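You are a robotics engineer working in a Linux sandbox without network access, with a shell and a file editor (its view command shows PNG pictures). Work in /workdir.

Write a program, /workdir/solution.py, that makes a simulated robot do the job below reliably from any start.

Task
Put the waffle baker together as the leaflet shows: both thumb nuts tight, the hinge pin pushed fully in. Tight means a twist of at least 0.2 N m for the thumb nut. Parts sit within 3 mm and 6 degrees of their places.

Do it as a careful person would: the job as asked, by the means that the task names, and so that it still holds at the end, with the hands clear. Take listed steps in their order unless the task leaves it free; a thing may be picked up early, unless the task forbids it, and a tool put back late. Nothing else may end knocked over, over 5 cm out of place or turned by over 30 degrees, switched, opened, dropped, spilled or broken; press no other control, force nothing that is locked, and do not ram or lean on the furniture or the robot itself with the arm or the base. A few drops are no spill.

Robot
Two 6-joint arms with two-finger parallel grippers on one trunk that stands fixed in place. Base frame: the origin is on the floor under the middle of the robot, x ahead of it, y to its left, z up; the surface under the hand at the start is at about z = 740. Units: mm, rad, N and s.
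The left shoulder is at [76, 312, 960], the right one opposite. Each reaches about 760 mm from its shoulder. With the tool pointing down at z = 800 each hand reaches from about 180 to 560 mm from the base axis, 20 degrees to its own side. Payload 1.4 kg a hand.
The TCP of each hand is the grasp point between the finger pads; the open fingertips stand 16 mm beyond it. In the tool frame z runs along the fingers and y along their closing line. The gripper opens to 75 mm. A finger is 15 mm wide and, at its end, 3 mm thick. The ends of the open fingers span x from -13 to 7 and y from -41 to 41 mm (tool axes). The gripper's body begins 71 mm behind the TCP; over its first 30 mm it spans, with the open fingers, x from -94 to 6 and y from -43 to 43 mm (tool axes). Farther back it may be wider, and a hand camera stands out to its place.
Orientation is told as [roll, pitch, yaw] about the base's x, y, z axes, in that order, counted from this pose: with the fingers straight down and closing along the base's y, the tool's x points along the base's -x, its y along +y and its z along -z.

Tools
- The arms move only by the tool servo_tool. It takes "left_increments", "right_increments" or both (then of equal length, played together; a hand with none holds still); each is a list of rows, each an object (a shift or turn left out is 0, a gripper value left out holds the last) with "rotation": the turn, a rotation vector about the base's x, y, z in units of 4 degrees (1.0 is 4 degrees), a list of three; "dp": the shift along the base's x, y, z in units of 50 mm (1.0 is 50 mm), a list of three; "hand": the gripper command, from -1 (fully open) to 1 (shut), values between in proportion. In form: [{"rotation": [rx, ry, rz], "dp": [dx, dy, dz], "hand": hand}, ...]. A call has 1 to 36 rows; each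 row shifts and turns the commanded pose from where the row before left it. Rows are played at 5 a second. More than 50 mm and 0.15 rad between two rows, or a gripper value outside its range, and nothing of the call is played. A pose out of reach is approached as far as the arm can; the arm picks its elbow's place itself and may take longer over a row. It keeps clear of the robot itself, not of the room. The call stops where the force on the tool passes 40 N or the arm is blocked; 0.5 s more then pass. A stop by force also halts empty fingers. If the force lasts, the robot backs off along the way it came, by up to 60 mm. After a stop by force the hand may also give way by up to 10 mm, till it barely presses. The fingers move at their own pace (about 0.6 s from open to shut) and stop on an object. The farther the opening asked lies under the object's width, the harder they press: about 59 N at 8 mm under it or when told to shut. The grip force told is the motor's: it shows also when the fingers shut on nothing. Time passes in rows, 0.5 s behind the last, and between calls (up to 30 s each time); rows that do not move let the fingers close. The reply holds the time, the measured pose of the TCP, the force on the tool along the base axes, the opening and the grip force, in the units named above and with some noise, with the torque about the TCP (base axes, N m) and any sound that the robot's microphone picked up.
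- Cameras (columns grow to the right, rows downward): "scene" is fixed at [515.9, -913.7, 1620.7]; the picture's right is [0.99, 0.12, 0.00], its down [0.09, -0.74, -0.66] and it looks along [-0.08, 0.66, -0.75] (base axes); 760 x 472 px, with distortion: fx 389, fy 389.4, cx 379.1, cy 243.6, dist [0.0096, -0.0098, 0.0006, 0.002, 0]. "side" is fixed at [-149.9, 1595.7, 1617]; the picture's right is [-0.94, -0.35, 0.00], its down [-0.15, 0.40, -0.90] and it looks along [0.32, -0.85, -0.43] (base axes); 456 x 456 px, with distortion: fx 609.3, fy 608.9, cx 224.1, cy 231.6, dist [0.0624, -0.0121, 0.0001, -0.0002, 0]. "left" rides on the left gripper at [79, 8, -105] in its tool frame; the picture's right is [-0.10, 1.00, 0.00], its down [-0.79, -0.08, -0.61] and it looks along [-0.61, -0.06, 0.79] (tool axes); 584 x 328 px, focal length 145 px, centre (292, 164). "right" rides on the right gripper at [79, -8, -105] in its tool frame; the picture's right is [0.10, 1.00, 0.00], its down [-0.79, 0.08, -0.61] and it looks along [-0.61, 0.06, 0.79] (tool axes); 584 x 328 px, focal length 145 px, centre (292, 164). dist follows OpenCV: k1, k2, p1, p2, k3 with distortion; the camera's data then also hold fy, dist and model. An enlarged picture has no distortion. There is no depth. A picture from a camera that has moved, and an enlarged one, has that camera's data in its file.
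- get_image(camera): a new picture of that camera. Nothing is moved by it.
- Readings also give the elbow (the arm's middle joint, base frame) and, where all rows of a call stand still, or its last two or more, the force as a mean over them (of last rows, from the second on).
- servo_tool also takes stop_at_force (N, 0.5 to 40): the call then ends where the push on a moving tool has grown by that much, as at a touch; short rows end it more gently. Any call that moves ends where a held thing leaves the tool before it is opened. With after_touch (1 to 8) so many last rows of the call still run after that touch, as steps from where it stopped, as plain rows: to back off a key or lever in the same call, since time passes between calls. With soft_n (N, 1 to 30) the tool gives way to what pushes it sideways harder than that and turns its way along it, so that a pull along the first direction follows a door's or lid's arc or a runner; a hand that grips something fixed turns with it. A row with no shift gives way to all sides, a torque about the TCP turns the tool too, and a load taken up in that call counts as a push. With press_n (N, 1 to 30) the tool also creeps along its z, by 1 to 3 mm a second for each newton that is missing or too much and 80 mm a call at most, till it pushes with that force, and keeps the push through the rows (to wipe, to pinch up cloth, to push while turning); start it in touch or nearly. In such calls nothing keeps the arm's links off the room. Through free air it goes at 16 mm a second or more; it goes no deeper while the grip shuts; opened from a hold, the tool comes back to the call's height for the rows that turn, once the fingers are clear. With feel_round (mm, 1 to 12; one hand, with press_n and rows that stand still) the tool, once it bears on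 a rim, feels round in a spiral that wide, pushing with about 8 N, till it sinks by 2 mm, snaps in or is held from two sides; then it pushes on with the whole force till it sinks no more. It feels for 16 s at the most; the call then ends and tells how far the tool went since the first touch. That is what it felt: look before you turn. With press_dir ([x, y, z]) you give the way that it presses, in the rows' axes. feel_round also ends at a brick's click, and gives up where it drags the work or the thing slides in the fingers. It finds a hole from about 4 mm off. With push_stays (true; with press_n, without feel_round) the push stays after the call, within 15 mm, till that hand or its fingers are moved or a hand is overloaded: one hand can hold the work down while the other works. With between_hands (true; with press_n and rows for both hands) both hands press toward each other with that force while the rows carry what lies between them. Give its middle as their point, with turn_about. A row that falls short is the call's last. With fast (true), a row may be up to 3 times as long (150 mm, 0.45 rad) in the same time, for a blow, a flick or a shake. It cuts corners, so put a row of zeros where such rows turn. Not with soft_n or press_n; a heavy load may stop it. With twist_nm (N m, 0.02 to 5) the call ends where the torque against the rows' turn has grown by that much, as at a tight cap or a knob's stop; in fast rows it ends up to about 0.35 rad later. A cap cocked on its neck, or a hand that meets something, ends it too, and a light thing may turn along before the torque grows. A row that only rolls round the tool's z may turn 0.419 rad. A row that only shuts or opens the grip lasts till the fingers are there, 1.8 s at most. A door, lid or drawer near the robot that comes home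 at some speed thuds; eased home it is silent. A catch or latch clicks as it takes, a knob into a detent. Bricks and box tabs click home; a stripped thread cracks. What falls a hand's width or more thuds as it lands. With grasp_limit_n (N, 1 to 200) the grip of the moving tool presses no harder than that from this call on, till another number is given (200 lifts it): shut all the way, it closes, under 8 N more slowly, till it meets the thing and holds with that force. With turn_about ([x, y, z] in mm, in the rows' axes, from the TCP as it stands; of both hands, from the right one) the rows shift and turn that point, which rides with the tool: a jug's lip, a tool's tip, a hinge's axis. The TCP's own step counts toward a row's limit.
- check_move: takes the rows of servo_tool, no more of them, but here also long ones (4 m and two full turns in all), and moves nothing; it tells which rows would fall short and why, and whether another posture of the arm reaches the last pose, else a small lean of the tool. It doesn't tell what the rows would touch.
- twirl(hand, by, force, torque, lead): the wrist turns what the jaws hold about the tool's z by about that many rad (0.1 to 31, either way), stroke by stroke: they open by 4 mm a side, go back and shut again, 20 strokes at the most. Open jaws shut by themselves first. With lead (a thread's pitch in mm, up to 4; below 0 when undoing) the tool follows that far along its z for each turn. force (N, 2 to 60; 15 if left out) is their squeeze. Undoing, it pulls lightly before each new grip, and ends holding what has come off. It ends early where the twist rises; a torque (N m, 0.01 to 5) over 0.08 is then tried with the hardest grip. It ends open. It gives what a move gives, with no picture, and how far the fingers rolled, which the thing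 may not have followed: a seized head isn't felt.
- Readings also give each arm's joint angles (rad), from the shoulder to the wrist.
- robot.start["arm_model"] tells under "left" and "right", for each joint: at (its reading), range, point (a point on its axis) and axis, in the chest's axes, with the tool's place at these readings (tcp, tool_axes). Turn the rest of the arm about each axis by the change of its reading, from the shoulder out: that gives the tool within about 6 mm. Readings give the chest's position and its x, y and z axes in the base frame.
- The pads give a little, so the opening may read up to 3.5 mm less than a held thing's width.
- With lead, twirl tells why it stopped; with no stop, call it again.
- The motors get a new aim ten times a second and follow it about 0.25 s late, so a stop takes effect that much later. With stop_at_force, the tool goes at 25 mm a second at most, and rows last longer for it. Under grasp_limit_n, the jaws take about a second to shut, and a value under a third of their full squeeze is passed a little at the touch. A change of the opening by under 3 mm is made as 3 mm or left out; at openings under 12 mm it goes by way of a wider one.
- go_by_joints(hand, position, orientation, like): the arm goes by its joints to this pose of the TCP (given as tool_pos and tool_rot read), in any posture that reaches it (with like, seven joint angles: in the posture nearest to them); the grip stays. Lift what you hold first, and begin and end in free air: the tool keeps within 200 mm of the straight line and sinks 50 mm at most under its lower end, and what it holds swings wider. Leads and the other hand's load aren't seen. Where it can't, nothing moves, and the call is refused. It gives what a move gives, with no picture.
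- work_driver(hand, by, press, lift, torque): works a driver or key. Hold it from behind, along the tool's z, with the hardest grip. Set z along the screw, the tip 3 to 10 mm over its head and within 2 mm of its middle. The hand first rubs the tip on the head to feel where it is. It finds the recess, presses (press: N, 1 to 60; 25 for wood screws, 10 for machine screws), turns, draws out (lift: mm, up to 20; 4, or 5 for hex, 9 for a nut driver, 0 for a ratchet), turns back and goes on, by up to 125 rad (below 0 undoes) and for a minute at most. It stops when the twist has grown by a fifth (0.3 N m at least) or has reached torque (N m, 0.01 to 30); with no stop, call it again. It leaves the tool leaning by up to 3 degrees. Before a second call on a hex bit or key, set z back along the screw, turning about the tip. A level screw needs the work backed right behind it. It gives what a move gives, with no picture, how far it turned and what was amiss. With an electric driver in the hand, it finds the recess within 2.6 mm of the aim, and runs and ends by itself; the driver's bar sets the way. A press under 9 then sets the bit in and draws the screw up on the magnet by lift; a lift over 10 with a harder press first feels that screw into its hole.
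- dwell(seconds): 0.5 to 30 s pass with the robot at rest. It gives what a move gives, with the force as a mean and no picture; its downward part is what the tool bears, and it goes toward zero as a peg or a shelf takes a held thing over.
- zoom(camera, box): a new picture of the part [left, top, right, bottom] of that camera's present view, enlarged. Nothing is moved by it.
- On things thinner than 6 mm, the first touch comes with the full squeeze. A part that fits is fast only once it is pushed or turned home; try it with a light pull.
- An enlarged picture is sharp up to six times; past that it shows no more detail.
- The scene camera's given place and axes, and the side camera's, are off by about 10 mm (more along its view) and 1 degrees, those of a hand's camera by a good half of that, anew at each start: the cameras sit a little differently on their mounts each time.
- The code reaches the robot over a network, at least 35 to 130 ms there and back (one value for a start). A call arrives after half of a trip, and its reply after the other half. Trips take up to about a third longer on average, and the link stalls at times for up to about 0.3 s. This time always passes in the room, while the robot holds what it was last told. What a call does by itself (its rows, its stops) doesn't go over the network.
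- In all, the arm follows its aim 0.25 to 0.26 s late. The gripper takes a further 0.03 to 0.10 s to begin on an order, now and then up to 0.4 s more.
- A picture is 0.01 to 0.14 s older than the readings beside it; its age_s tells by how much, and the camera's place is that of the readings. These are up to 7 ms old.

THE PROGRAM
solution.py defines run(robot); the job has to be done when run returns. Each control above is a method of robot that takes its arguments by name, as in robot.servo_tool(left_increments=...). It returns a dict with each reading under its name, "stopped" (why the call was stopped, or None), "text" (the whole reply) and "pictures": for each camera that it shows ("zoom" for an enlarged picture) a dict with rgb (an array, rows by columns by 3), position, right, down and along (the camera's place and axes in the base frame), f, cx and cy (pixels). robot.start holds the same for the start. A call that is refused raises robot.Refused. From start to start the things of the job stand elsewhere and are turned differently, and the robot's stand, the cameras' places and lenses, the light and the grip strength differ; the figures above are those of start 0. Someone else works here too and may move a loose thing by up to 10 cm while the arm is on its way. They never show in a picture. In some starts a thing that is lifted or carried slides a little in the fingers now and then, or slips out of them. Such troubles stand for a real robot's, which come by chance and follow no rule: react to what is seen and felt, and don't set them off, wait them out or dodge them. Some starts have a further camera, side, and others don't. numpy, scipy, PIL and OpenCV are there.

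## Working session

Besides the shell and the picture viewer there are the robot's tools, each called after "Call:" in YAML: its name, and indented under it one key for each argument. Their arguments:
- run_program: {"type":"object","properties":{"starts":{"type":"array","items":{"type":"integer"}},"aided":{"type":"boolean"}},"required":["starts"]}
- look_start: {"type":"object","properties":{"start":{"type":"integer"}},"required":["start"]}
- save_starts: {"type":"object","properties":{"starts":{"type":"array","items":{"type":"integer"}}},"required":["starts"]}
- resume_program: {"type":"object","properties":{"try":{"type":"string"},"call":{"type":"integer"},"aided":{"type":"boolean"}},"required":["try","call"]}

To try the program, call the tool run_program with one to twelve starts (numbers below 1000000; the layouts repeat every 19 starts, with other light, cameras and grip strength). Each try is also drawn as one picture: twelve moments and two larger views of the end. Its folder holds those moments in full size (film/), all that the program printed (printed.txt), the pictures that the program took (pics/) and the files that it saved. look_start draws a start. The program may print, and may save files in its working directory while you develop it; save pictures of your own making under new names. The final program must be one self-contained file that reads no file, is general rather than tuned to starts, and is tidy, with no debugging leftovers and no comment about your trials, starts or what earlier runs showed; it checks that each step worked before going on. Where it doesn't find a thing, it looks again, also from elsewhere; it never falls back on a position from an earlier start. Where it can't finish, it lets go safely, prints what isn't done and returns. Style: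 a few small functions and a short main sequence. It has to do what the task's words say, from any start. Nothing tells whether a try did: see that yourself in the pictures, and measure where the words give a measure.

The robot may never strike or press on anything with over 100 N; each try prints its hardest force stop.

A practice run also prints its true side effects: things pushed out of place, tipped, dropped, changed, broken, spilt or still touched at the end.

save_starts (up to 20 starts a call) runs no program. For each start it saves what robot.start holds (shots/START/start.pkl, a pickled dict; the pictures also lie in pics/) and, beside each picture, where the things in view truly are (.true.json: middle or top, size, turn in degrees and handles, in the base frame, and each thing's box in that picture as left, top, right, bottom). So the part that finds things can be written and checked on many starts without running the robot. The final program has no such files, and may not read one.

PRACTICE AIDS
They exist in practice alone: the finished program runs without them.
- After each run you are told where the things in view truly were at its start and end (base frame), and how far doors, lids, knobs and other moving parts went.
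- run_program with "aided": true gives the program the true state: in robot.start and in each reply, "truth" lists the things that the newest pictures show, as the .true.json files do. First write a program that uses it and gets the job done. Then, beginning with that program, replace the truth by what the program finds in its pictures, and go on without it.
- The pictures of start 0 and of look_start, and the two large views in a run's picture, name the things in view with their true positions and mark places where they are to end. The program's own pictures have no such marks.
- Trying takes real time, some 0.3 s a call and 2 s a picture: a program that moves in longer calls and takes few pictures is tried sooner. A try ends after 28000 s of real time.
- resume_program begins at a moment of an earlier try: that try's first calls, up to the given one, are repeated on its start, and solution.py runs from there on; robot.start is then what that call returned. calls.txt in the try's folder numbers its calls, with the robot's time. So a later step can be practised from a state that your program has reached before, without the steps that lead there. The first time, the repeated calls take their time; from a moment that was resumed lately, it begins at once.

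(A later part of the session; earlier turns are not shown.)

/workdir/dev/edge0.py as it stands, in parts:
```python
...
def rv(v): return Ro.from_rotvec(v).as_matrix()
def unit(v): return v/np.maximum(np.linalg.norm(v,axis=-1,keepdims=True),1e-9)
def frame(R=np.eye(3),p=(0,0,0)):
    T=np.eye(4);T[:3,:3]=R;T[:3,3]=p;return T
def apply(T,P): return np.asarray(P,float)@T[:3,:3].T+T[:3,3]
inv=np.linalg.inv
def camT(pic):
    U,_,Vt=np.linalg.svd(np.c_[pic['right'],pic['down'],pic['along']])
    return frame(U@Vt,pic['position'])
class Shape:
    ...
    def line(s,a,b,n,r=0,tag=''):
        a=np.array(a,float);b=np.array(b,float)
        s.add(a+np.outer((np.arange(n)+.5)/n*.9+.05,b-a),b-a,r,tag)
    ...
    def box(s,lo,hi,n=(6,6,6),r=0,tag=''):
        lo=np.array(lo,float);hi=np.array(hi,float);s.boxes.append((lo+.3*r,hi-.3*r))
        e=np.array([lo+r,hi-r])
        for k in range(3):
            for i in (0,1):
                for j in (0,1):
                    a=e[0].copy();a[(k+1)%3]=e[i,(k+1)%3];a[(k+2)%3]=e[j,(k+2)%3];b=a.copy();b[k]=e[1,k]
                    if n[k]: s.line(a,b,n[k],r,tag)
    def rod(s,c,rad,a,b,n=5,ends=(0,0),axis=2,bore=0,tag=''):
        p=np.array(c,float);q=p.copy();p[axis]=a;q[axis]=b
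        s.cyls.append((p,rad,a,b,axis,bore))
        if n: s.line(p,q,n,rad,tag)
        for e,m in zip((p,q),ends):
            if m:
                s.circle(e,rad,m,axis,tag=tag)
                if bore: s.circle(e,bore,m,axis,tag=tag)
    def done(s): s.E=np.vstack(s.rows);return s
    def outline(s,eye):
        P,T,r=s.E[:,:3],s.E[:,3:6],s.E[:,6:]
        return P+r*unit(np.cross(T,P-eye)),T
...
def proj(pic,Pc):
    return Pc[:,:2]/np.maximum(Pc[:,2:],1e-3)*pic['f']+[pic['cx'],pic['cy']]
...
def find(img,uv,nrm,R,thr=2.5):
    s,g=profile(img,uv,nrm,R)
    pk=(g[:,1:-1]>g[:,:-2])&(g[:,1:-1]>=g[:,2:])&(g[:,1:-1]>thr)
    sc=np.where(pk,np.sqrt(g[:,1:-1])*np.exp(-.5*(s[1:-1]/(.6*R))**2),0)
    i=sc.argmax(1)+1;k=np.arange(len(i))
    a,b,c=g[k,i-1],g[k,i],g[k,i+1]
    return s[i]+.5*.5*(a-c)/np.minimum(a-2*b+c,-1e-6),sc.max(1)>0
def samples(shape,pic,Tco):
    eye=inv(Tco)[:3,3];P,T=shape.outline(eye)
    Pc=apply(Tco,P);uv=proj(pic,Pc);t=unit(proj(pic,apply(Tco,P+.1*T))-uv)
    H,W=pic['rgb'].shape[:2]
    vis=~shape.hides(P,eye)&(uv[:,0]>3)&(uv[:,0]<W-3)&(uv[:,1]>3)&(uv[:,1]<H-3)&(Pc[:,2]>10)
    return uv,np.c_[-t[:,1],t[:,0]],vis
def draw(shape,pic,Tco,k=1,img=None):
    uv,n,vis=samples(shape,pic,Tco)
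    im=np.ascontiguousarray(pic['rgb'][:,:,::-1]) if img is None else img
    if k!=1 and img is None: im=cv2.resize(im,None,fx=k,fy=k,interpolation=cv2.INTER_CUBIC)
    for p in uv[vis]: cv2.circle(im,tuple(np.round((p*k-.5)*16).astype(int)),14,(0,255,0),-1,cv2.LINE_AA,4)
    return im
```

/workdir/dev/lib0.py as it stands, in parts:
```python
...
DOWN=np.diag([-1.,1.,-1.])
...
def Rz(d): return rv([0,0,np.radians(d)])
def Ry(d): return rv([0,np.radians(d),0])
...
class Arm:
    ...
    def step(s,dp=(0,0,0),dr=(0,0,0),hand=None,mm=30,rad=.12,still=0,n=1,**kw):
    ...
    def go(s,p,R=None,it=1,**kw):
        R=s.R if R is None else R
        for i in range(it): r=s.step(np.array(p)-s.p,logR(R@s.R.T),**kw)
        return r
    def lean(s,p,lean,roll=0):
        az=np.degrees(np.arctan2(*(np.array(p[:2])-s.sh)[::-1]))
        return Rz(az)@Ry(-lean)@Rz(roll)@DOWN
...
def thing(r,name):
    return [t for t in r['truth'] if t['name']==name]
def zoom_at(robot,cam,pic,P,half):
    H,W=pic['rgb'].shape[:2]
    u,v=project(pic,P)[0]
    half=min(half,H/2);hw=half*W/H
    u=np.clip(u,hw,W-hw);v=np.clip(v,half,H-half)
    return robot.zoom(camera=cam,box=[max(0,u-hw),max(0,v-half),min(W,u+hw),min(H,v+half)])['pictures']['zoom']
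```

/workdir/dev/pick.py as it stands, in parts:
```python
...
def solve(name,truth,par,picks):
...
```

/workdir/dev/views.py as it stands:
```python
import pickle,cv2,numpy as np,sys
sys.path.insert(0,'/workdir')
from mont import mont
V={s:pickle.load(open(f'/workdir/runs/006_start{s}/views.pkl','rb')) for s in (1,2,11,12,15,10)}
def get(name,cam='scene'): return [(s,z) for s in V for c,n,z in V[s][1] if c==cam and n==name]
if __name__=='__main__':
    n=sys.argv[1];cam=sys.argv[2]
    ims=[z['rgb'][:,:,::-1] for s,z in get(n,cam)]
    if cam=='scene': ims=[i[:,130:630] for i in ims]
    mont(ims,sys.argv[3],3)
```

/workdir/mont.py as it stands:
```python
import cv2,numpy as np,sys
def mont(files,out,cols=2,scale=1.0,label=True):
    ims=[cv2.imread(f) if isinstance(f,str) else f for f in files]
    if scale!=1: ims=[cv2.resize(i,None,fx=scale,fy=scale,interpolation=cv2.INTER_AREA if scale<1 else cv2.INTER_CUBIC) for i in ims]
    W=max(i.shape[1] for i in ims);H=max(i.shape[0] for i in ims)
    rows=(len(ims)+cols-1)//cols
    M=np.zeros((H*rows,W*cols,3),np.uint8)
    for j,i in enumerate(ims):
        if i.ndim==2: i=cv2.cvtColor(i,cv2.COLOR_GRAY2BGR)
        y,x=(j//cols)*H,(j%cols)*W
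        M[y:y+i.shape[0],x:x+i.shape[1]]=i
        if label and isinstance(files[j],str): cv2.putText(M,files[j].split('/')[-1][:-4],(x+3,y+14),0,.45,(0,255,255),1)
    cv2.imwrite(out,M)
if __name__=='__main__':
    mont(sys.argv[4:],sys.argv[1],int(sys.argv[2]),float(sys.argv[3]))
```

View /workdir/v/e.png

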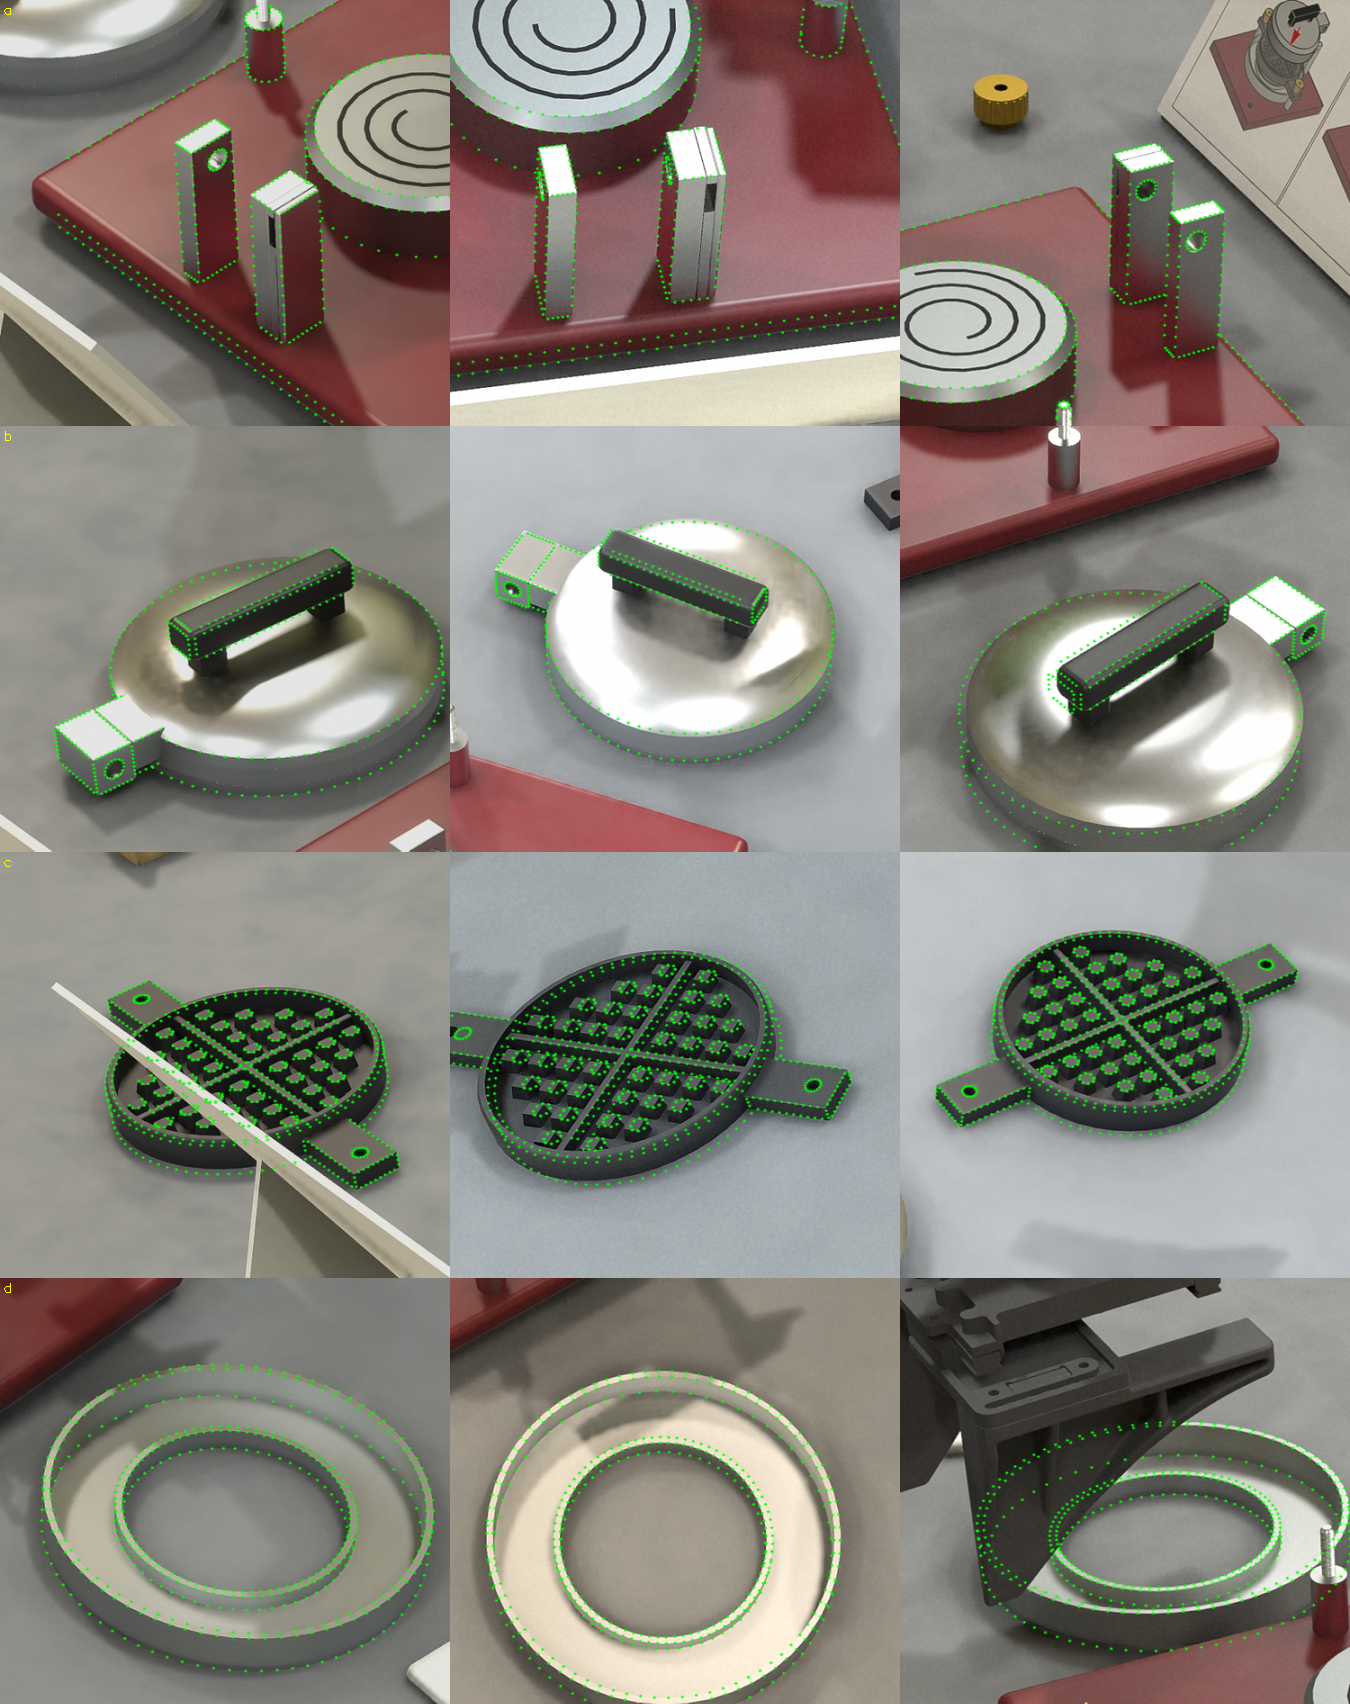

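```bash
cd /workdir
cat > dev/t1.py <<'E'
def run(robot):
    L=Arm(robot,'left');R=Arm(robot,'right');s=robot.start
    t=thing(s,'waffle baker base')[0];b=np.array(t['centre'])+Rz(t['yaw']+90)@[16,0,-44]
    out=[];rng=np.random.default_rng(1)
    for A,sg in((L,1),(R,-1)):
        home=(A.p.copy(),A.R.copy())
        A.go([300,330*sg,900],DOWN,it=2)
        for hand in(-1,0,1,-1):
            A.step(hand=hand,still=4)
            if len(out)%20==3: out.append(None);continue
            z=robot.zoom(camera=A.side,box=[200,120,400,280])['pictures']['zoom']
            out.append(dict(kind='fing',side=A.side,r=A.r,pics=[z]))
        k=0
        while k<16:
            p=b+[rng.uniform(-200,0),sg*rng.uniform(0,200),rng.uniform(140,230)]
            Rt=A.lean(p,rng.uniform(-5,40),0)@rv([np.radians(rng.uniform(-25,25)),0,0])@rv([0,0,np.radians(rng.uniform(-70,70))])
            cam=p+Rt@[79,0,-105];d=Rt.T@(b+[0,0,30]-cam);d/=np.linalg.norm(d)
            if cam[2]<900 or d@[-.61,0,.79]<.75 or d@[-.79,0,-.61]>.1: continue
            if np.linalg.norm(p-Rt@[44,0,240]-[*A.sh,960])>510: continue
            k+=1
            A.go(p,Rt,it=2)
            pic=robot.get_image(camera=A.side)['pictures'][A.side]
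            out.append(dict(kind='base',side=A.side,r=A.r,pics=[pic]))
        A.go(*home)
    pickle.dump((s,[o for o in out if o]),open('views.pkl','wb'))
E
cat dev/lib0.py dev/t1.py > solution.py
```

```text
(no output)
```

Call:
run_program:
  starts: [2,12,10]
  aided: true

```text
start 2: the program ran to its end; ended at 128 s after 116 calls; force stops 0; side effects: none; picture: runs/007_start2/film.png
truly, at the start (base frame, mm): waffle baker base middle [501.0, 76.0, 784.0], turned -89.0 degrees; drip ring middle [471.0, 313.0, 750.0], turned -89.0 degrees; waffle grid middle [666.0, -379.0, 749.0], turned 93.0 degrees; waffle baker lid middle [547.0, -153.0, 770.0], turned -93.0 degrees; hinge pin middle [430.0, 504.0, 755.0], turned -82.0 degrees; thumb nut middle [199.0, 314.0, 749.0], turned -15.0 degrees; thumb nut middle [593.0, 228.0, 749.0], turned -3.0 degrees; small parts board middle [449.0, 503.0, 748.0], turned -98.0 degrees
truly, at the end (base frame, mm): waffle baker base middle [501.0, 76.0, 784.0], turned -89.0 degrees; drip ring middle [471.0, 313.0, 750.0], turned -89.0 degrees; waffle grid middle [666.0, -379.0, 749.0], turned 93.0 degrees; waffle baker lid middle [547.0, -153.0, 770.0], turned -93.0 degrees; hinge pin middle [430.0, 504.0, 755.0], turned -82.0 degrees; thumb nut middle [199.0, 314.0, 749.0], turned -15.0 degrees; thumb nut middle [593.0, 228.0, 749.0], turned -3.0 degrees; small parts board middle [449.0, 503.0, 748.0], turned -98.0 degrees

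start 12: the program ran to its end; ended at 128 s after 116 calls; force stops 0; side effects: none; picture: runs/007_start12/film.png
truly, at the start (base frame, mm): waffle baker base middle [517.0, 33.0, 784.0], turned -95.0 degrees; drip ring middle [555.0, 295.0, 750.0], turned -91.0 degrees; waffle grid middle [551.0, -504.0, 749.0], turned 137.0 degrees; waffle baker lid middle [570.0, -242.0, 770.0], turned -72.0 degrees; hinge pin middle [587.0, 604.0, 748.0], turned -82.0 degrees; thumb nut middle [338.0, 482.0, 749.0], turned -119.0 degrees; thumb nut middle [317.0, 212.0, 749.0], turned -132.0 degrees; small parts board middle [547.0, 515.0, 748.0], turned -96.0 degrees
truly, at the end (base frame, mm): waffle baker base middle [517.0, 33.0, 784.0], turned -95.0 degrees; drip ring middle [555.0, 295.0, 750.0], turned -91.0 degrees; waffle grid middle [551.0, -504.0, 749.0], turned 137.0 degrees; waffle baker lid middle [570.0, -242.0, 770.0], turned -72.0 degrees; hinge pin middle [587.0, 604.0, 748.0], turned -82.0 degrees; thumb nut middle [338.0, 482.0, 749.0], turned -119.0 degrees; thumb nut middle [317.0, 212.0, 749.0], turned -132.0 degrees; small parts board middle [547.0, 515.0, 748.0], turned -96.0 degrees

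start 10: the program ran to its end; ended at 128 s after 116 calls; force stops 0; side effects: none; picture: runs/007_start10/film.png
truly, at the start (base frame, mm): waffle baker base middle [490.0, -80.0, 784.0], turned -94.0 degrees; drip ring middle [492.0, 148.0, 750.0], turned -96.0 degrees; waffle grid middle [384.0, -556.0, 749.0], turned -29.0 degrees; waffle baker lid middle [461.0, -330.0, 770.0], turned -79.0 degrees; hinge pin middle [401.0, 420.0, 753.0], turned 11.0 degrees; thumb nut middle [289.0, 97.0, 749.0], turned 177.0 degrees; thumb nut middle [644.0, 124.0, 749.0], turned -162.0 degrees; small parts board middle [432.0, 360.0, 748.0], turned -106.0 degrees
truly, at the end (base frame, mm): waffle baker base middle [490.0, -80.0, 784.0], turned -94.0 degrees; drip ring middle [492.0, 148.0, 750.0], turned -96.0 degrees; waffle grid middle [384.0, -556.0, 749.0], turned -29.0 degrees; waffle baker lid middle [461.0, -330.0, 770.0], turned -79.0 degrees; hinge pin middle [401.0, 420.0, 753.0], turned 11.0 degrees; thumb nut middle [289.0, 97.0, 749.0], turned 177.0 degrees; thumb nut middle [644.0, 124.0, 749.0], turned -162.0 degrees; small parts board middle [432.0, 360.0, 748.0], turned -106.0 degrees
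```

```bash
cd /workdir; cat > dev/errfit.py <<'E'
import sys;sys.path.insert(0,'/workdir/dev');sys.path.insert(0,'/workdir')
from edge0 import *
import pickle
from mont import mont
np.set_printoptions(precision=2,suppress=True,linewidth=170)
DOWN=np.diag([-1.,1.,-1.])
def base():
    s=Shape()
    s.box([-150,-118,4],[118,118,22],(40,40,0),r=5.5)
    s.rod([0,0,0],50,22,46,4,(30,50));s.rod([0,0,0],46,46,50,0,(0,50))
    for y in(-100,100):
        s.rod([0,y,0],8,22,50,6,(0,12));s.rod([0,y,0],2.8,50,74,6)
    s.box([89.5,-26.9,22],[110.1,-17.2,89],(4,2,10));s.box([89.5,17.2,22],[110.1,33.6,89],(4,3,10))
    return s.done()
B=base()
def tool(r,side): return frame(Ro.from_euler('xyz',r[side+'_tool_rot']).as_matrix()@DOWN,r[side+'_tool_pos'])
GM=np.zeros((328,584),'u1');cv2.fillPoly(GM,[np.array([[250,143],[262,150],[262,245],[326,245],[326,143],[340,143],[430,225],[430,328],[175,328],[175,225]])],1)
def gm(side,uv):
    u=uv[:,0] if side=='left' else 584-uv[:,0]
    return GM[np.clip(uv[:,1],0,327).astype(int),np.clip(u,0,583).astype(int)]>0
def icp(pic,side,T,Rs):
    img=cv2.GaussianBlur(pic['rgb'].astype('f4'),(0,0),.6)
    for R in Rs:
        uv,n,vis=samples(B,pic,T);vis&=~gm(side,uv);d,ok=find(img,uv,n,R);m=vis&ok
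        P=B.outline(inv(T)[:3,3])[0]
        J=np.array([((proj(pic,apply(T@frame(rv(e[3:]/100),e[:3]),P))-uv)*n).sum(1)/.01 for e in np.eye(6)*.01]).T[m];r=d[m];x=np.zeros(6)
        for it in range(6):
            w=1/(1+((r-J@x)/(R*.3))**2)**2 if it else np.ones(len(r))
            x=np.linalg.solve(J.T@(J*w[:,None])+np.eye(6)*.1,J.T@(w*r))
        T=T@frame(rv(x[3:]/100),x[:3])
    return T,(np.abs(r-J@x)<.5).sum()/vis.sum()
if __name__=='__main__':
  rng=np.random.default_rng(0);D={}
  for st in(2,12,10):
    s,out=pickle.load(open(f'/workdir/runs/007_start{st}/views.pkl','rb'))
    t=[a for a in s['truth'] if a['name']=='waffle baker base'][0]
    Wb=frame(rv([0,0,np.radians(t['yaw']+90)]),[*t['centre'][:2],740])@frame(p=[16,0,0]);ims=[];D[st]=[]
    for o in out:
        if o['kind']!='base': continue
        pic=o['pics'][0];Tt=tool(o['r'],o['side']);M=inv(Tt)@camT(pic);best=(None,0)
        for k in range(30):
            E=frame(rv(rng.normal(size=3)*.04*(k>0)),rng.normal(size=3)*6*(k>0))
            T,sc=icp(pic,o['side'],inv(Tt@E@M)@Wb,(10,8,6,4,3,2,2))
            if sc>best[1]: best=(T,sc)
        T=best[0];Tr=Wb@inv(T)@inv(M);E=inv(Tt)@Tr
        print(st,o['side'][0],'%.2f'%best[1],'tool: dp',E[:3,3].round(1),'dr',np.degrees(Ro.from_matrix(E[:3,:3]).as_rotvec()).round(1),'q',np.array(o['r'][o['side']+'_joint angles'])[[0,1,3,4,5,6]]) if st==2 else 0
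        D[st].append((o['side'],o['r'],M,Tr,best[1]))
        ims.append(draw(B,pic,T)[:,100:484])
    mont(ims[::4],f'/workdir/v/e{st}.png',4)
  pickle.dump(D,open('/workdir/dev/err.pkl','wb'))
E
time python3 dev/errfit.py
```

```text
2 l 0.86 tool: dp [2.4 0.3 0.8] dr [-1.   0.1  1.5] q [0.33 0.2  1.9  0.81 1.92 0.37]
2 l 0.92 tool: dp [5.1 0.5 2.3] dr [-0.9  1.5  1.3] q [ 0.62  0.22  1.72  1.05  1.62 -0.98]
2 l 0.89 tool: dp [ 4.9 -1.7  3. ] dr [-0.7  1.2  1.6] q [ 0.57  0.18  1.88  0.56  1.5  -0.97]
2 l 0.76 tool: dp [4.2 0.8 2. ] dr [-1.4  1.4  1.5] q [ 0.46  0.24  1.79  1.15  1.45 -0.82]
2 l 0.90 tool: dp [4.4 0.5 2.6] dr [-1.1  1.1  1.4] q [ 0.49  0.4   1.44  0.98  1.58 -0.56]
2 l 0.66 tool: dp [13.6 -0.3 -9.4] dr [-1.9  0.8  1.4] q [ 0.5  -0.15  2.23  0.63  1.98 -0.46]
2 l 0.83 tool: dp [5.1 0.4 2.1] dr [-1.2  1.1  1.5] q [ 0.43  0.04  1.96  0.61  1.15 -0.09]
2 l 0.71 tool: dp [4.6 2.2 2.8] dr [-1.2  0.6  1.6] q [0.42 0.22 1.83 0.68 1.19 0.34]
2 l 0.70 tool: dp [0.6 3.9 8.2] dr [-0.1  0.4  1.4] q [ 0.5  -0.2   2.23  0.51  1.99  0.21]
2 l 0.84 tool: dp [1.6 0.9 3.9] dr [-0.9  0.   1.3] q [-0.04  0.7   1.07  1.3   1.32  0.55]
2 l 0.61 tool: dp [10.4 -5.4 -3.7] dr [-2.4  0.2  1. ] q [ 0.22 -0.14  2.25  0.56  1.38  0.07]
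2 l 0.83 tool: dp [ 2.9 -0.3  3.9] dr [-0.8  0.   1.7] q [0.14 0.66 1.06 1.25 1.52 0.66]
2 l 0.86 tool: dp [3.7 0.5 3.5] dr [-1.3  0.7  1.4] q [0.4  0.64 1.23 1.03 1.41 0.04]
2 l 0.85 tool: dp [1.8 1.1 4.1] dr [-0.7  0.3  1.5] q [0.13 0.39 1.48 1.07 1.61 0.31]
2 l 0.82 tool: dp [4.4 1.1 3.3] dr [-1.4  0.4  1.5] q [ 0.63  0.29  1.77  0.93  1.73 -0.04]
2 l 0.63 tool: dp [ 2.8  3.5 -1.8] dr [0.1 1.7 1.6] q [ 0.21  0.34  1.61  0.68  1.51 -0.97]
2 r 0.78 tool: dp [6.8 2.1 6.4] dr [-0.4  0.8  0.6] q [ 0.59  0.69  1.26  0.9   1.31 -0.92]
2 r 0.77 tool: dp [6.5 3.6 7.6] dr [-0.5  1.  -0.1] q [ 0.65  0.28  1.88  0.47  1.64 -0.77]
2 r 0.81 tool: dp [ 2.7 -3.   7.2] dr [1.  1.1 0.5] q [0.43 0.78 1.16 0.68 1.16 0.43]
2 r 0.73 tool: dp [ 0.1 -4.5  7. ] dr [1.6 0.2 0.4] q [0.63 0.24 2.01 0.34 1.38 1.02]
2 r 0.83 tool: dp [-0.9 -2.4  8. ] dr [0.8 1.2 0.4] q [0.44 0.68 1.14 1.18 1.46 0.96]
2 r 0.77 tool: dp [ 3.9  0.6 11.3] dr [-0.2  1.5 -0.3] q [ 0.89  0.62  1.47  0.83  2.03 -0.31]
2 r 0.82 tool: dp [6.  1.4 5.4] dr [-0.2  1.1  0.5] q [ 0.5   0.55  1.55  0.46  1.09 -0.58]
2 r 0.73 tool: dp [ 4.9 -1.2  6.1] dr [0.4 1.  0.5] q [ 0.56  0.46  1.63  0.79  1.45 -0.09]
2 r 0.76 tool: dp [3.7 0.5 9.7] dr [ 0.9  1.3 -0.3] q [0.93 0.64 1.17 1.14 1.84 0.33]
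2 r 0.70 tool: dp [ 6.2 -0.9  7.6] dr [ 0.5  0.8 -0.2] q [ 0.56 -0.07  2.14  0.55  1.58  0.24]
2 r 0.73 tool: dp [7.9 2.7 7.4] dr [-0.6  1.1  0.3] q [ 0.76  0.22  1.98  0.47  1.37 -0.89]
2 r 0.67 tool: dp [ 1.6 -0.9  7.2] dr [2.  0.3 0.5] q [0.79 0.45 1.64 0.73 1.49 1.01]
2 r 0.76 tool: dp [5.9 2.1 7.8] dr [-0.3  1.5  0.2] q [ 0.8   0.38  1.75  0.63  1.35 -0.6 ]
2 r 0.85 tool: dp [ 6.6  4.3 10.9] dr [-1.2  1.  -0.3] q [ 0.98  0.51  1.4   0.84  1.72 -1.02]
2 r 0.81 tool: dp [3.8 3.9 5.8] dr [-0.4  0.6  0.6] q [ 0.53  0.51  1.53  0.93  1.13 -1.11]
2 r 0.79 tool: dp [7.  5.2 7.7] dr [-1.2  0.9  0. ] q [ 0.82  0.14  2.03  0.36  1.44 -1.13]
real	1m43.886s
user	1m42.495s
sys	0m1.484s
```

View /workdir/v/e2.png

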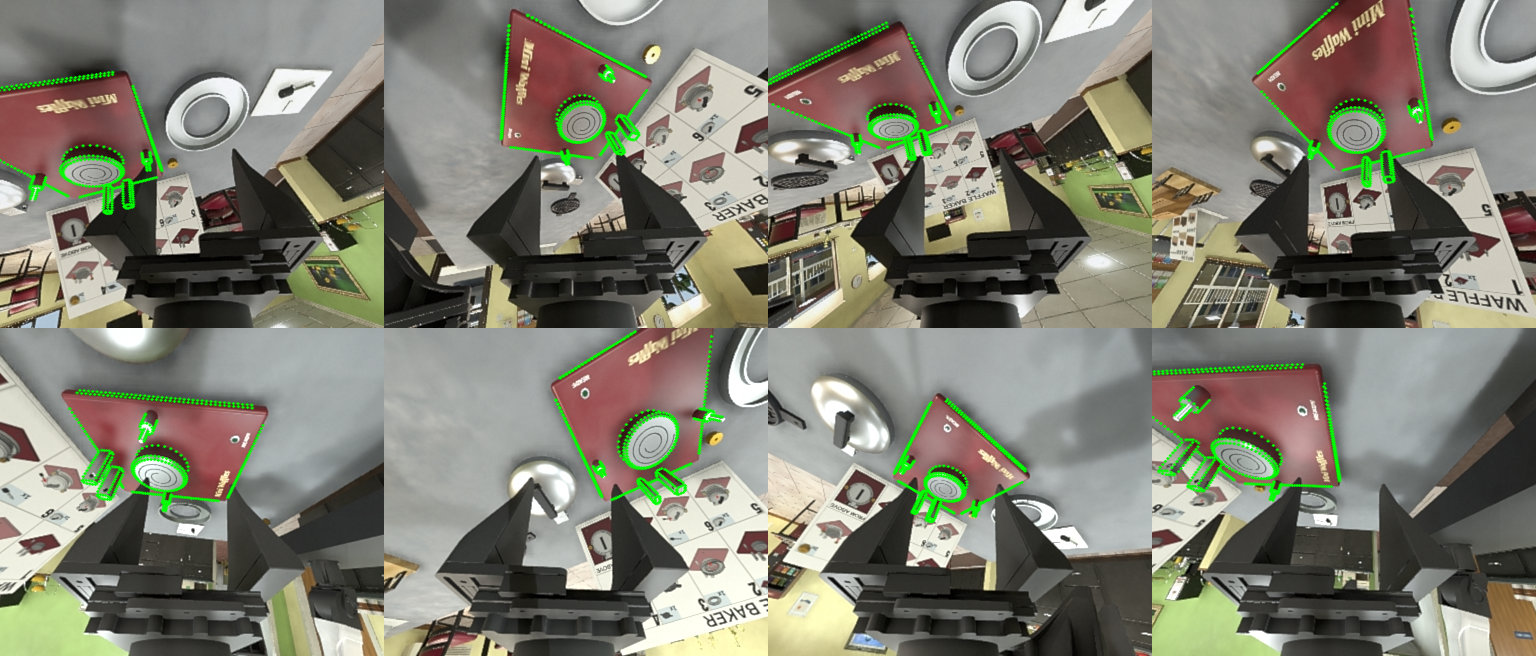

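```bash
cd /workdir; cat > dev/errmodel.py <<'E'
import sys;sys.path.insert(0,'/workdir/dev')
from errfit import *
from scipy.optimize import least_squares
D=pickle.load(open('/workdir/dev/err.pkl','rb'))
def chain(m,q):
    P=np.array(m['point'])+[0,0,960];A=np.array(m['axis'],float);T=np.eye(4);ax=[]
    for i in (0,1,3,4,5,6):
        ax.append((apply(T,P[i]),T[:3,:3]@A[i]));r=rv(unit(A[i])*(q[i]-m['at'][i]));T=T@frame(r,P[i]-r@P[i])
    return ax
for st in D:
    s,_=pickle.load(open(f'/workdir/runs/007_start{st}/views.pkl','rb'))
    dat=[d for d in D[st] if d[4]>.68]
    pre=[]
    for side,r,M,Tr,sc in dat:
        Tt=tool(r,side);ax=chain(s['arm_model'][side],r[side+'_joint angles'])
        J=np.array([np.r_[np.cross(a,Tt[:3,3]-p),a] for p,a in ax]).T
        com=apply(Tt,[-44,0,-150])
        g=np.array([np.cross(com-p,[0,0,-1])@a for p,a in ax])/300
        pre.append((side=='right',Tt,Tr,J,g))
    for sag in(0,1):
      def res(x,raw=False):
        out=[]
        for k,Tt,Tr,J,g in pre:
            dq=x[6*k:][:6]+sag*x[24:30]*g;d=J@dq*np.pi/180;c=x[12+6*k:][:6]
            Tm=frame(rv(d[3:])@Tt[:3,:3],Tt[:3,3]+d[:3])@frame(rv(np.radians(c[3:])),c[:3])
            Tw=frame(p=[500,0,740])@frame(rv([0,0,np.radians(x[32])]),[x[30],x[31],0])@frame(p=[-500,0,-740])@Tr
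            E=inv(Tm)@Tw;out.append(np.r_[E[:3,3],np.degrees(Ro.from_matrix(E[:3,:3]).as_rotvec())])
        out=np.array(out)
        if raw: return out
        return np.r_[(out/[1,1,1,.25,.25,.25]).ravel(),x[:12]/3,x[12:24]/np.tile([5,5,5,1,1,1],2),x[24:30]/3,x[30:]/.3]
      o=least_squares(res,np.zeros(33),loss='soft_l1');x=o.x
      print(st,sag,len(dat),'rms',res(x,True).std(0),'raw',np.sqrt((res(x*0,True)**2).mean(0)))
      if sag: print('  dq',x[:6],x[6:12],'\n  mount',x[12:18],x[18:24],'\n  sag',x[24:30],x[30:])
E
python3 dev/errmodel.py; python3 - <<'E'
import pickle,sys;sys.path.insert(0,'/workdir')
from mont import mont
ims=[]
for st in (2,12):
    s,out=pickle.load(open(f'/workdir/runs/007_start{st}/views.pkl','rb'))
    f=[o for o in out if o['kind']=='fing']
    ims+=[o['pics'][0]['rgb'][:,:,::-1] for o in (f[:3] if st==2 else f[3:6])];print([o['r'][o['side']+'_width'] for o in f])
mont(ims,'/workdir/v/a.png',3)
E
```

```text
2 0 28 rms [1.01 0.9  1.34 0.26 0.19 0.14] raw [4.69 2.37 6.3  0.91 0.96 1.06]
2 1 28 rms [1.01 0.87 1.3  0.24 0.19 0.14] raw [4.69 2.37 6.3  0.91 0.96 1.06]
  dq [ 0.32 -0.62  0.06 -0.48  1.06 -0.93] [-0.54  0.05 -0.62  0.85 -0.07 -0.5 ] 
  mount [ 2.85 -1.38  3.13 -0.21  0.77  0.1 ] [ 0.62  2.46  7.12  0.16  0.12 -0.09] 
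  sag [0.   0.18 0.55 1.81 1.04 0.03] [-0.1  -0.14  0.19]
12 0 31 rms [0.71 0.91 1.18 0.21 0.13 0.15] raw [4.83 3.29 5.57 0.91 0.9  2.94]
12 1 31 rms [0.7  0.93 1.15 0.19 0.11 0.15] raw [4.83 3.29 5.57 0.91 0.9  2.94]
  dq [ 0.78 -0.79  0.24 -0.49  1.6  -1.83] [-0.96 -0.7   0.68  0.01 -1.48  2.43] 
  mount [ 5.78  1.82 -2.97  0.4  -0.4   0.15] [-6.84  0.26  5.63  0.17 -0.03  0.24] 
  sag [-0.    0.32  0.17  1.24  1.77  0.04] [ 0.09  0.06 -0.25]
10 0 17 rms [1.57 1.98 1.49 0.35 0.25 0.23] raw [5.57 4.28 7.71 1.84 2.27 2.05]
10 1 17 rms [1.59 2.24 1.43 0.33 0.19 0.25] raw [5.57 4.28 7.71 1.84 2.27 2.05]
  dq [ 0.08 -2.66  3.23 -4.2  -0.07  2.6 ] [-0.1  -2.42  2.2  -3.54 -0.73 -0.78] 
  mount [ 1.01  0.68  3.93  0.19 -0.   -0.26] [-6.23 -4.22 -6.97  0.63 -0.34  0.03] 
  sag [ 0.    1.07 -0.69  1.59  3.24  0.02] [ 5.7  -0.02  0.33]
[74.9, 38.0, 0.0, 74.9, 38.0, 0.0]
[75.2, 38.0, 0.0, 75.2, 38.0, 0.0]
```

View /workdir/v/a.png

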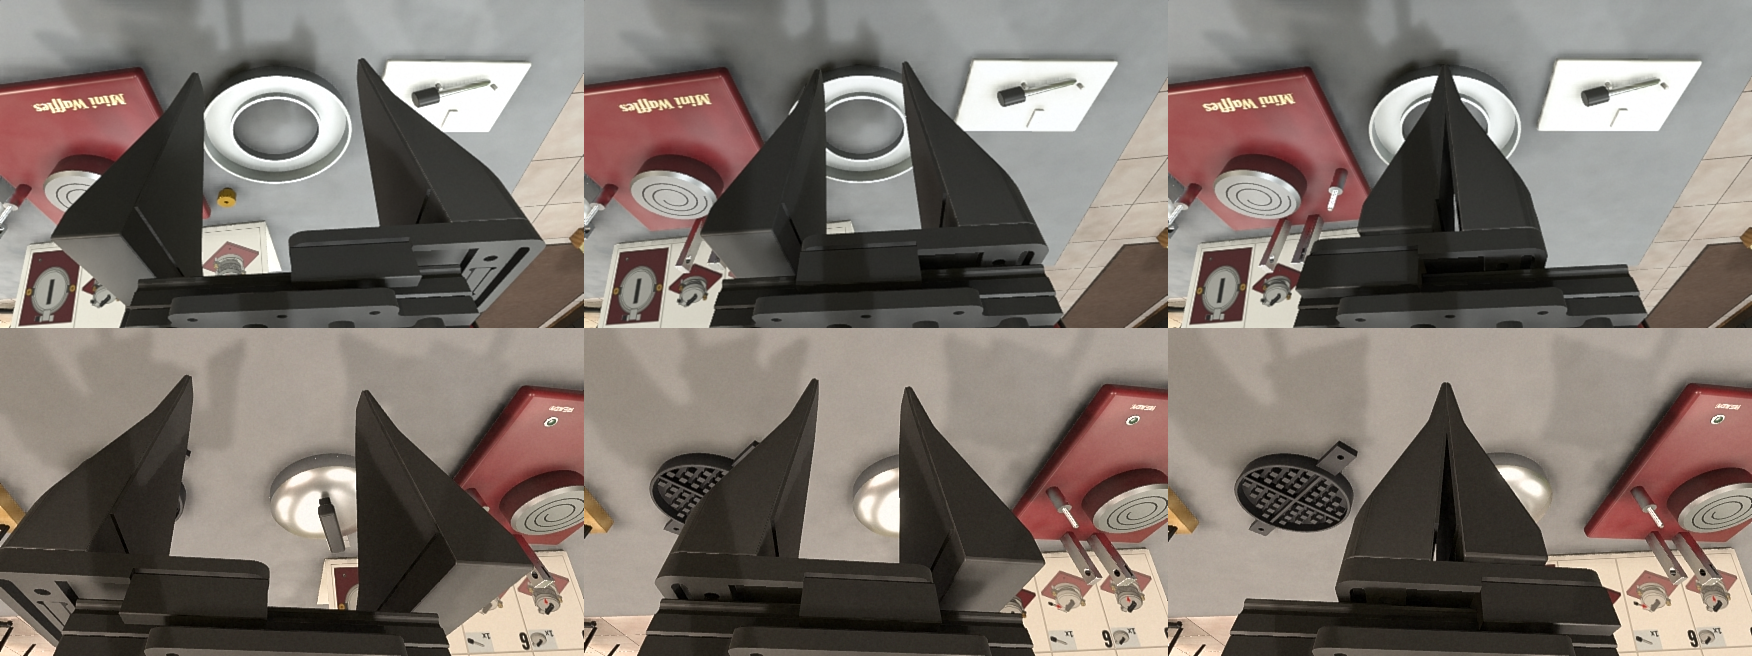

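```bash
cd /workdir
cat > dev/fingfit.py <<'E'
import sys;sys.path.insert(0,'/workdir/dev')
from errfit import *
from scipy.optimize import least_squares
F={}
for st in (2,12,10):
    s,out=pickle.load(open(f'/workdir/runs/007_start{st}/views.pkl','rb'))
    for o in out:
        if o['kind']=='fing': F.setdefault((st,o['side']),[]).append((o['pics'][0],inv(camT(o['pics'][0]))@tool(o['r'],o['side']),o['r'][o['side']+'_width']))
v=F[2,'left']
picks={'A':[(0,-1,197,73),(0,1,359,60),(1,-1,822,68),(1,1,904,62)],
'B':[(0,-1,203,106),(0,1,357,92),(1,-1,826,100),(1,1,903,94)],
'A2':[(0,-1,192,73),(0,1,364,59),(1,-1,816,68),(1,1,909,61)],
'E':[(0,-1,166,119),(0,1,393,104),(1,-1,794,114),(1,1,933,104)],
'F':[(0,-1,80,200),(0,1,500,185),(1,-1,720,197),(1,1,1020,187)],
'G':[(0,-1,53,234),(0,1,531,218),(1,-1,700,231),(1,1,1041,221)],
'D':[(0,-1,117,236),(0,1,449,224),(1,-1,778,231),(1,1,958,226)],
'C':[(0,-1,201,277),(1,-1,826,272)]}
keys=list(picks)
def res(x):
    r=[]
    for k,P in zip(keys,x[3:].reshape(-1,3)):
        for i,sg,u,vv in picks[k]:
            pic,T,w=v[i];r+=list(proj(pic,apply(T,[x[:3]+[P[0],sg*(P[1]+w/2),P[2]]]))[0]-[u-584*i,vv])
    return np.r_[r,(x[3:6]-[7,0,16])*[10,1,10]]
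o=least_squares(res,np.r_[0,0,0,np.tile([0,3,-10],len(keys))],loss='soft_l1')
print(o.x[:3],np.abs(o.fun).max());[print(k,p) for k,p in zip(keys,o.x[3:].reshape(-1,3))]
E
python3 dev/fingfit.py
cat > dev/t1.py <<'E'
def run(robot):
    L=Arm(robot,'left');R=Arm(robot,'right');s=robot.start
    out=[];pic=s['pictures']['scene']
    p=np.array([400,-250,950.])
    for roll,hand in((0,-1),(0,1),(90,-1),(90,1)):
        R.go(p,Rz(roll)@DOWN,hand=hand,it=2,still=3)
        out.append((R.p,R.R,zoom_at(robot,'scene',pic,p+[0,0,90],85)))
    for hand in(-1,1):
        R.go([400,-50,930.],Rz(0)@DOWN,hand=hand,it=2,still=3)
        L.go([400,110,1000.],Rz(-90)@Ry(-55)@DOWN,it=2)
        pic=robot.get_image(camera='left')['pictures']['left']
        out.append((R.p,R.R,pic))
        out.append((R.p,R.R,zoom_at(robot,'left',pic,R.p+[0,0,20],40)))
    pickle.dump(out,open('views.pkl','wb'))
E
cat dev/lib0.py dev/t1.py > solution.py
```

```text
[-3.32  1.35 -4.71] 6.362148976742844
A [ 7.    0.04 16.  ]
B [-5.2  -1.13  7.63]
A2 [ 7.16  2.53 16.2 ]
E [  3.06   8.81 -10.28]
F [ -0.44  28.19 -46.03]
G [  2.98  27.63 -58.57]
D [  8.14   4.53 -61.62]
C [-58.59   2.96 -45.94]
```

Call:
run_program:
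  starts: [11]

```text
start 11: the program ran to its end; ended at 30 s after 24 calls; force stops 0; side effects: none; picture: runs/008_start11/film.png
truly, at the start (base frame, mm): waffle baker base middle [503.0, 35.0, 784.0], turned -89.0 degrees; drip ring middle [421.0, 274.0, 750.0], turned -78.0 degrees; waffle grid middle [452.0, -448.0, 749.0], turned 72.0 degrees; waffle baker lid middle [486.0, -211.0, 770.0], turned -88.0 degrees; hinge pin middle [266.0, 541.0, 747.0], turned -42.0 degrees; thumb nut middle [363.0, 554.0, 757.0], turned -105.0 degrees; thumb nut middle [624.0, 502.0, 749.0], turned -80.0 degrees; small parts board middle [358.0, 488.0, 748.0], turned -84.0 degrees; letter l tile middle [443.0, -675.0, 775.0], turned -89.0 degrees; letter f tile middle [513.0, -674.0, 775.0], turned -89.0 degrees; letter l tile middle [443.0, -731.0, 775.0], turned -89.0 degrees; letter h tile middle [513.0, -730.0, 775.0], turned -89.0 degrees; letter a tile middle [583.0, -673.0, 775.0], turned -89.0 degrees; tile holder middle [513.0, -730.0, 749.0], turned -89.0 degrees; letter m tile middle [444.0, -787.0, 775.0], turned -89.0 degrees
truly, at the end (base frame, mm): waffle baker base middle [503.0, 35.0, 784.0], turned -89.0 degrees; drip ring middle [421.0, 274.0, 750.0], turned -78.0 degrees; waffle grid middle [452.0, -448.0, 749.0], turned 72.0 degrees; waffle baker lid middle [486.0, -211.0, 770.0], turned -88.0 degrees; hinge pin middle [266.0, 541.0, 747.0], turned -42.0 degrees; thumb nut middle [363.0, 554.0, 757.0], turned -105.0 degrees; thumb nut middle [624.0, 502.0, 749.0], turned -80.0 degrees; waffle baker leaflet middle [768.0, 9.0, 873.0], turned -89.0 degrees
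```

```bash
cd /workdir; python3 - <<'E'
import pickle,sys,cv2,numpy as np;sys.path.insert(0,'/workdir')
from mont import mont
out=pickle.load(open('runs/008_start11/views.pkl','rb'))
ims=[]
for i in (0,2):
    p,R,pic=out[i]
    # resample onto the tool plane that faces the camera: 2 px per mm
    a=R[:,1] if i==0 else R[:,0]
    U,W=np.meshgrid(np.arange(-130,130,.5),np.arange(-260,40,.5))
    P=p+U[...,None]*a+W[...,None]*R[:,2];d=P-pic['position'];z=d@pic['along']
    im=cv2.remap(pic['rgb'],(d@pic['right']/z*pic['f']+pic['cx']).astype('f4'),(d@pic['down']/z*pic['f']+pic['cy']).astype('f4'),cv2.INTER_CUBIC)[:,:,::-1]
    im=(255*(im/255.)**.6).astype('u1')
    for u in range(-100,101,50): cv2.line(im,(260+2*u,0),(260+2*u,600),(0,200,0),1)
    for w in range(-250,1,50): cv2.line(im,(0,520+2*w),(520,520+2*w),(0,200,0),1)
    ims.append(im)
ims.append(np.vstack([(255*(out[i][2]['rgb'][:300,:520,::-1]/255.)**.6).astype('u1') for i in (4,7)]))
mont(ims,'v/a.png',3)
E
```

```text
(no output)
```

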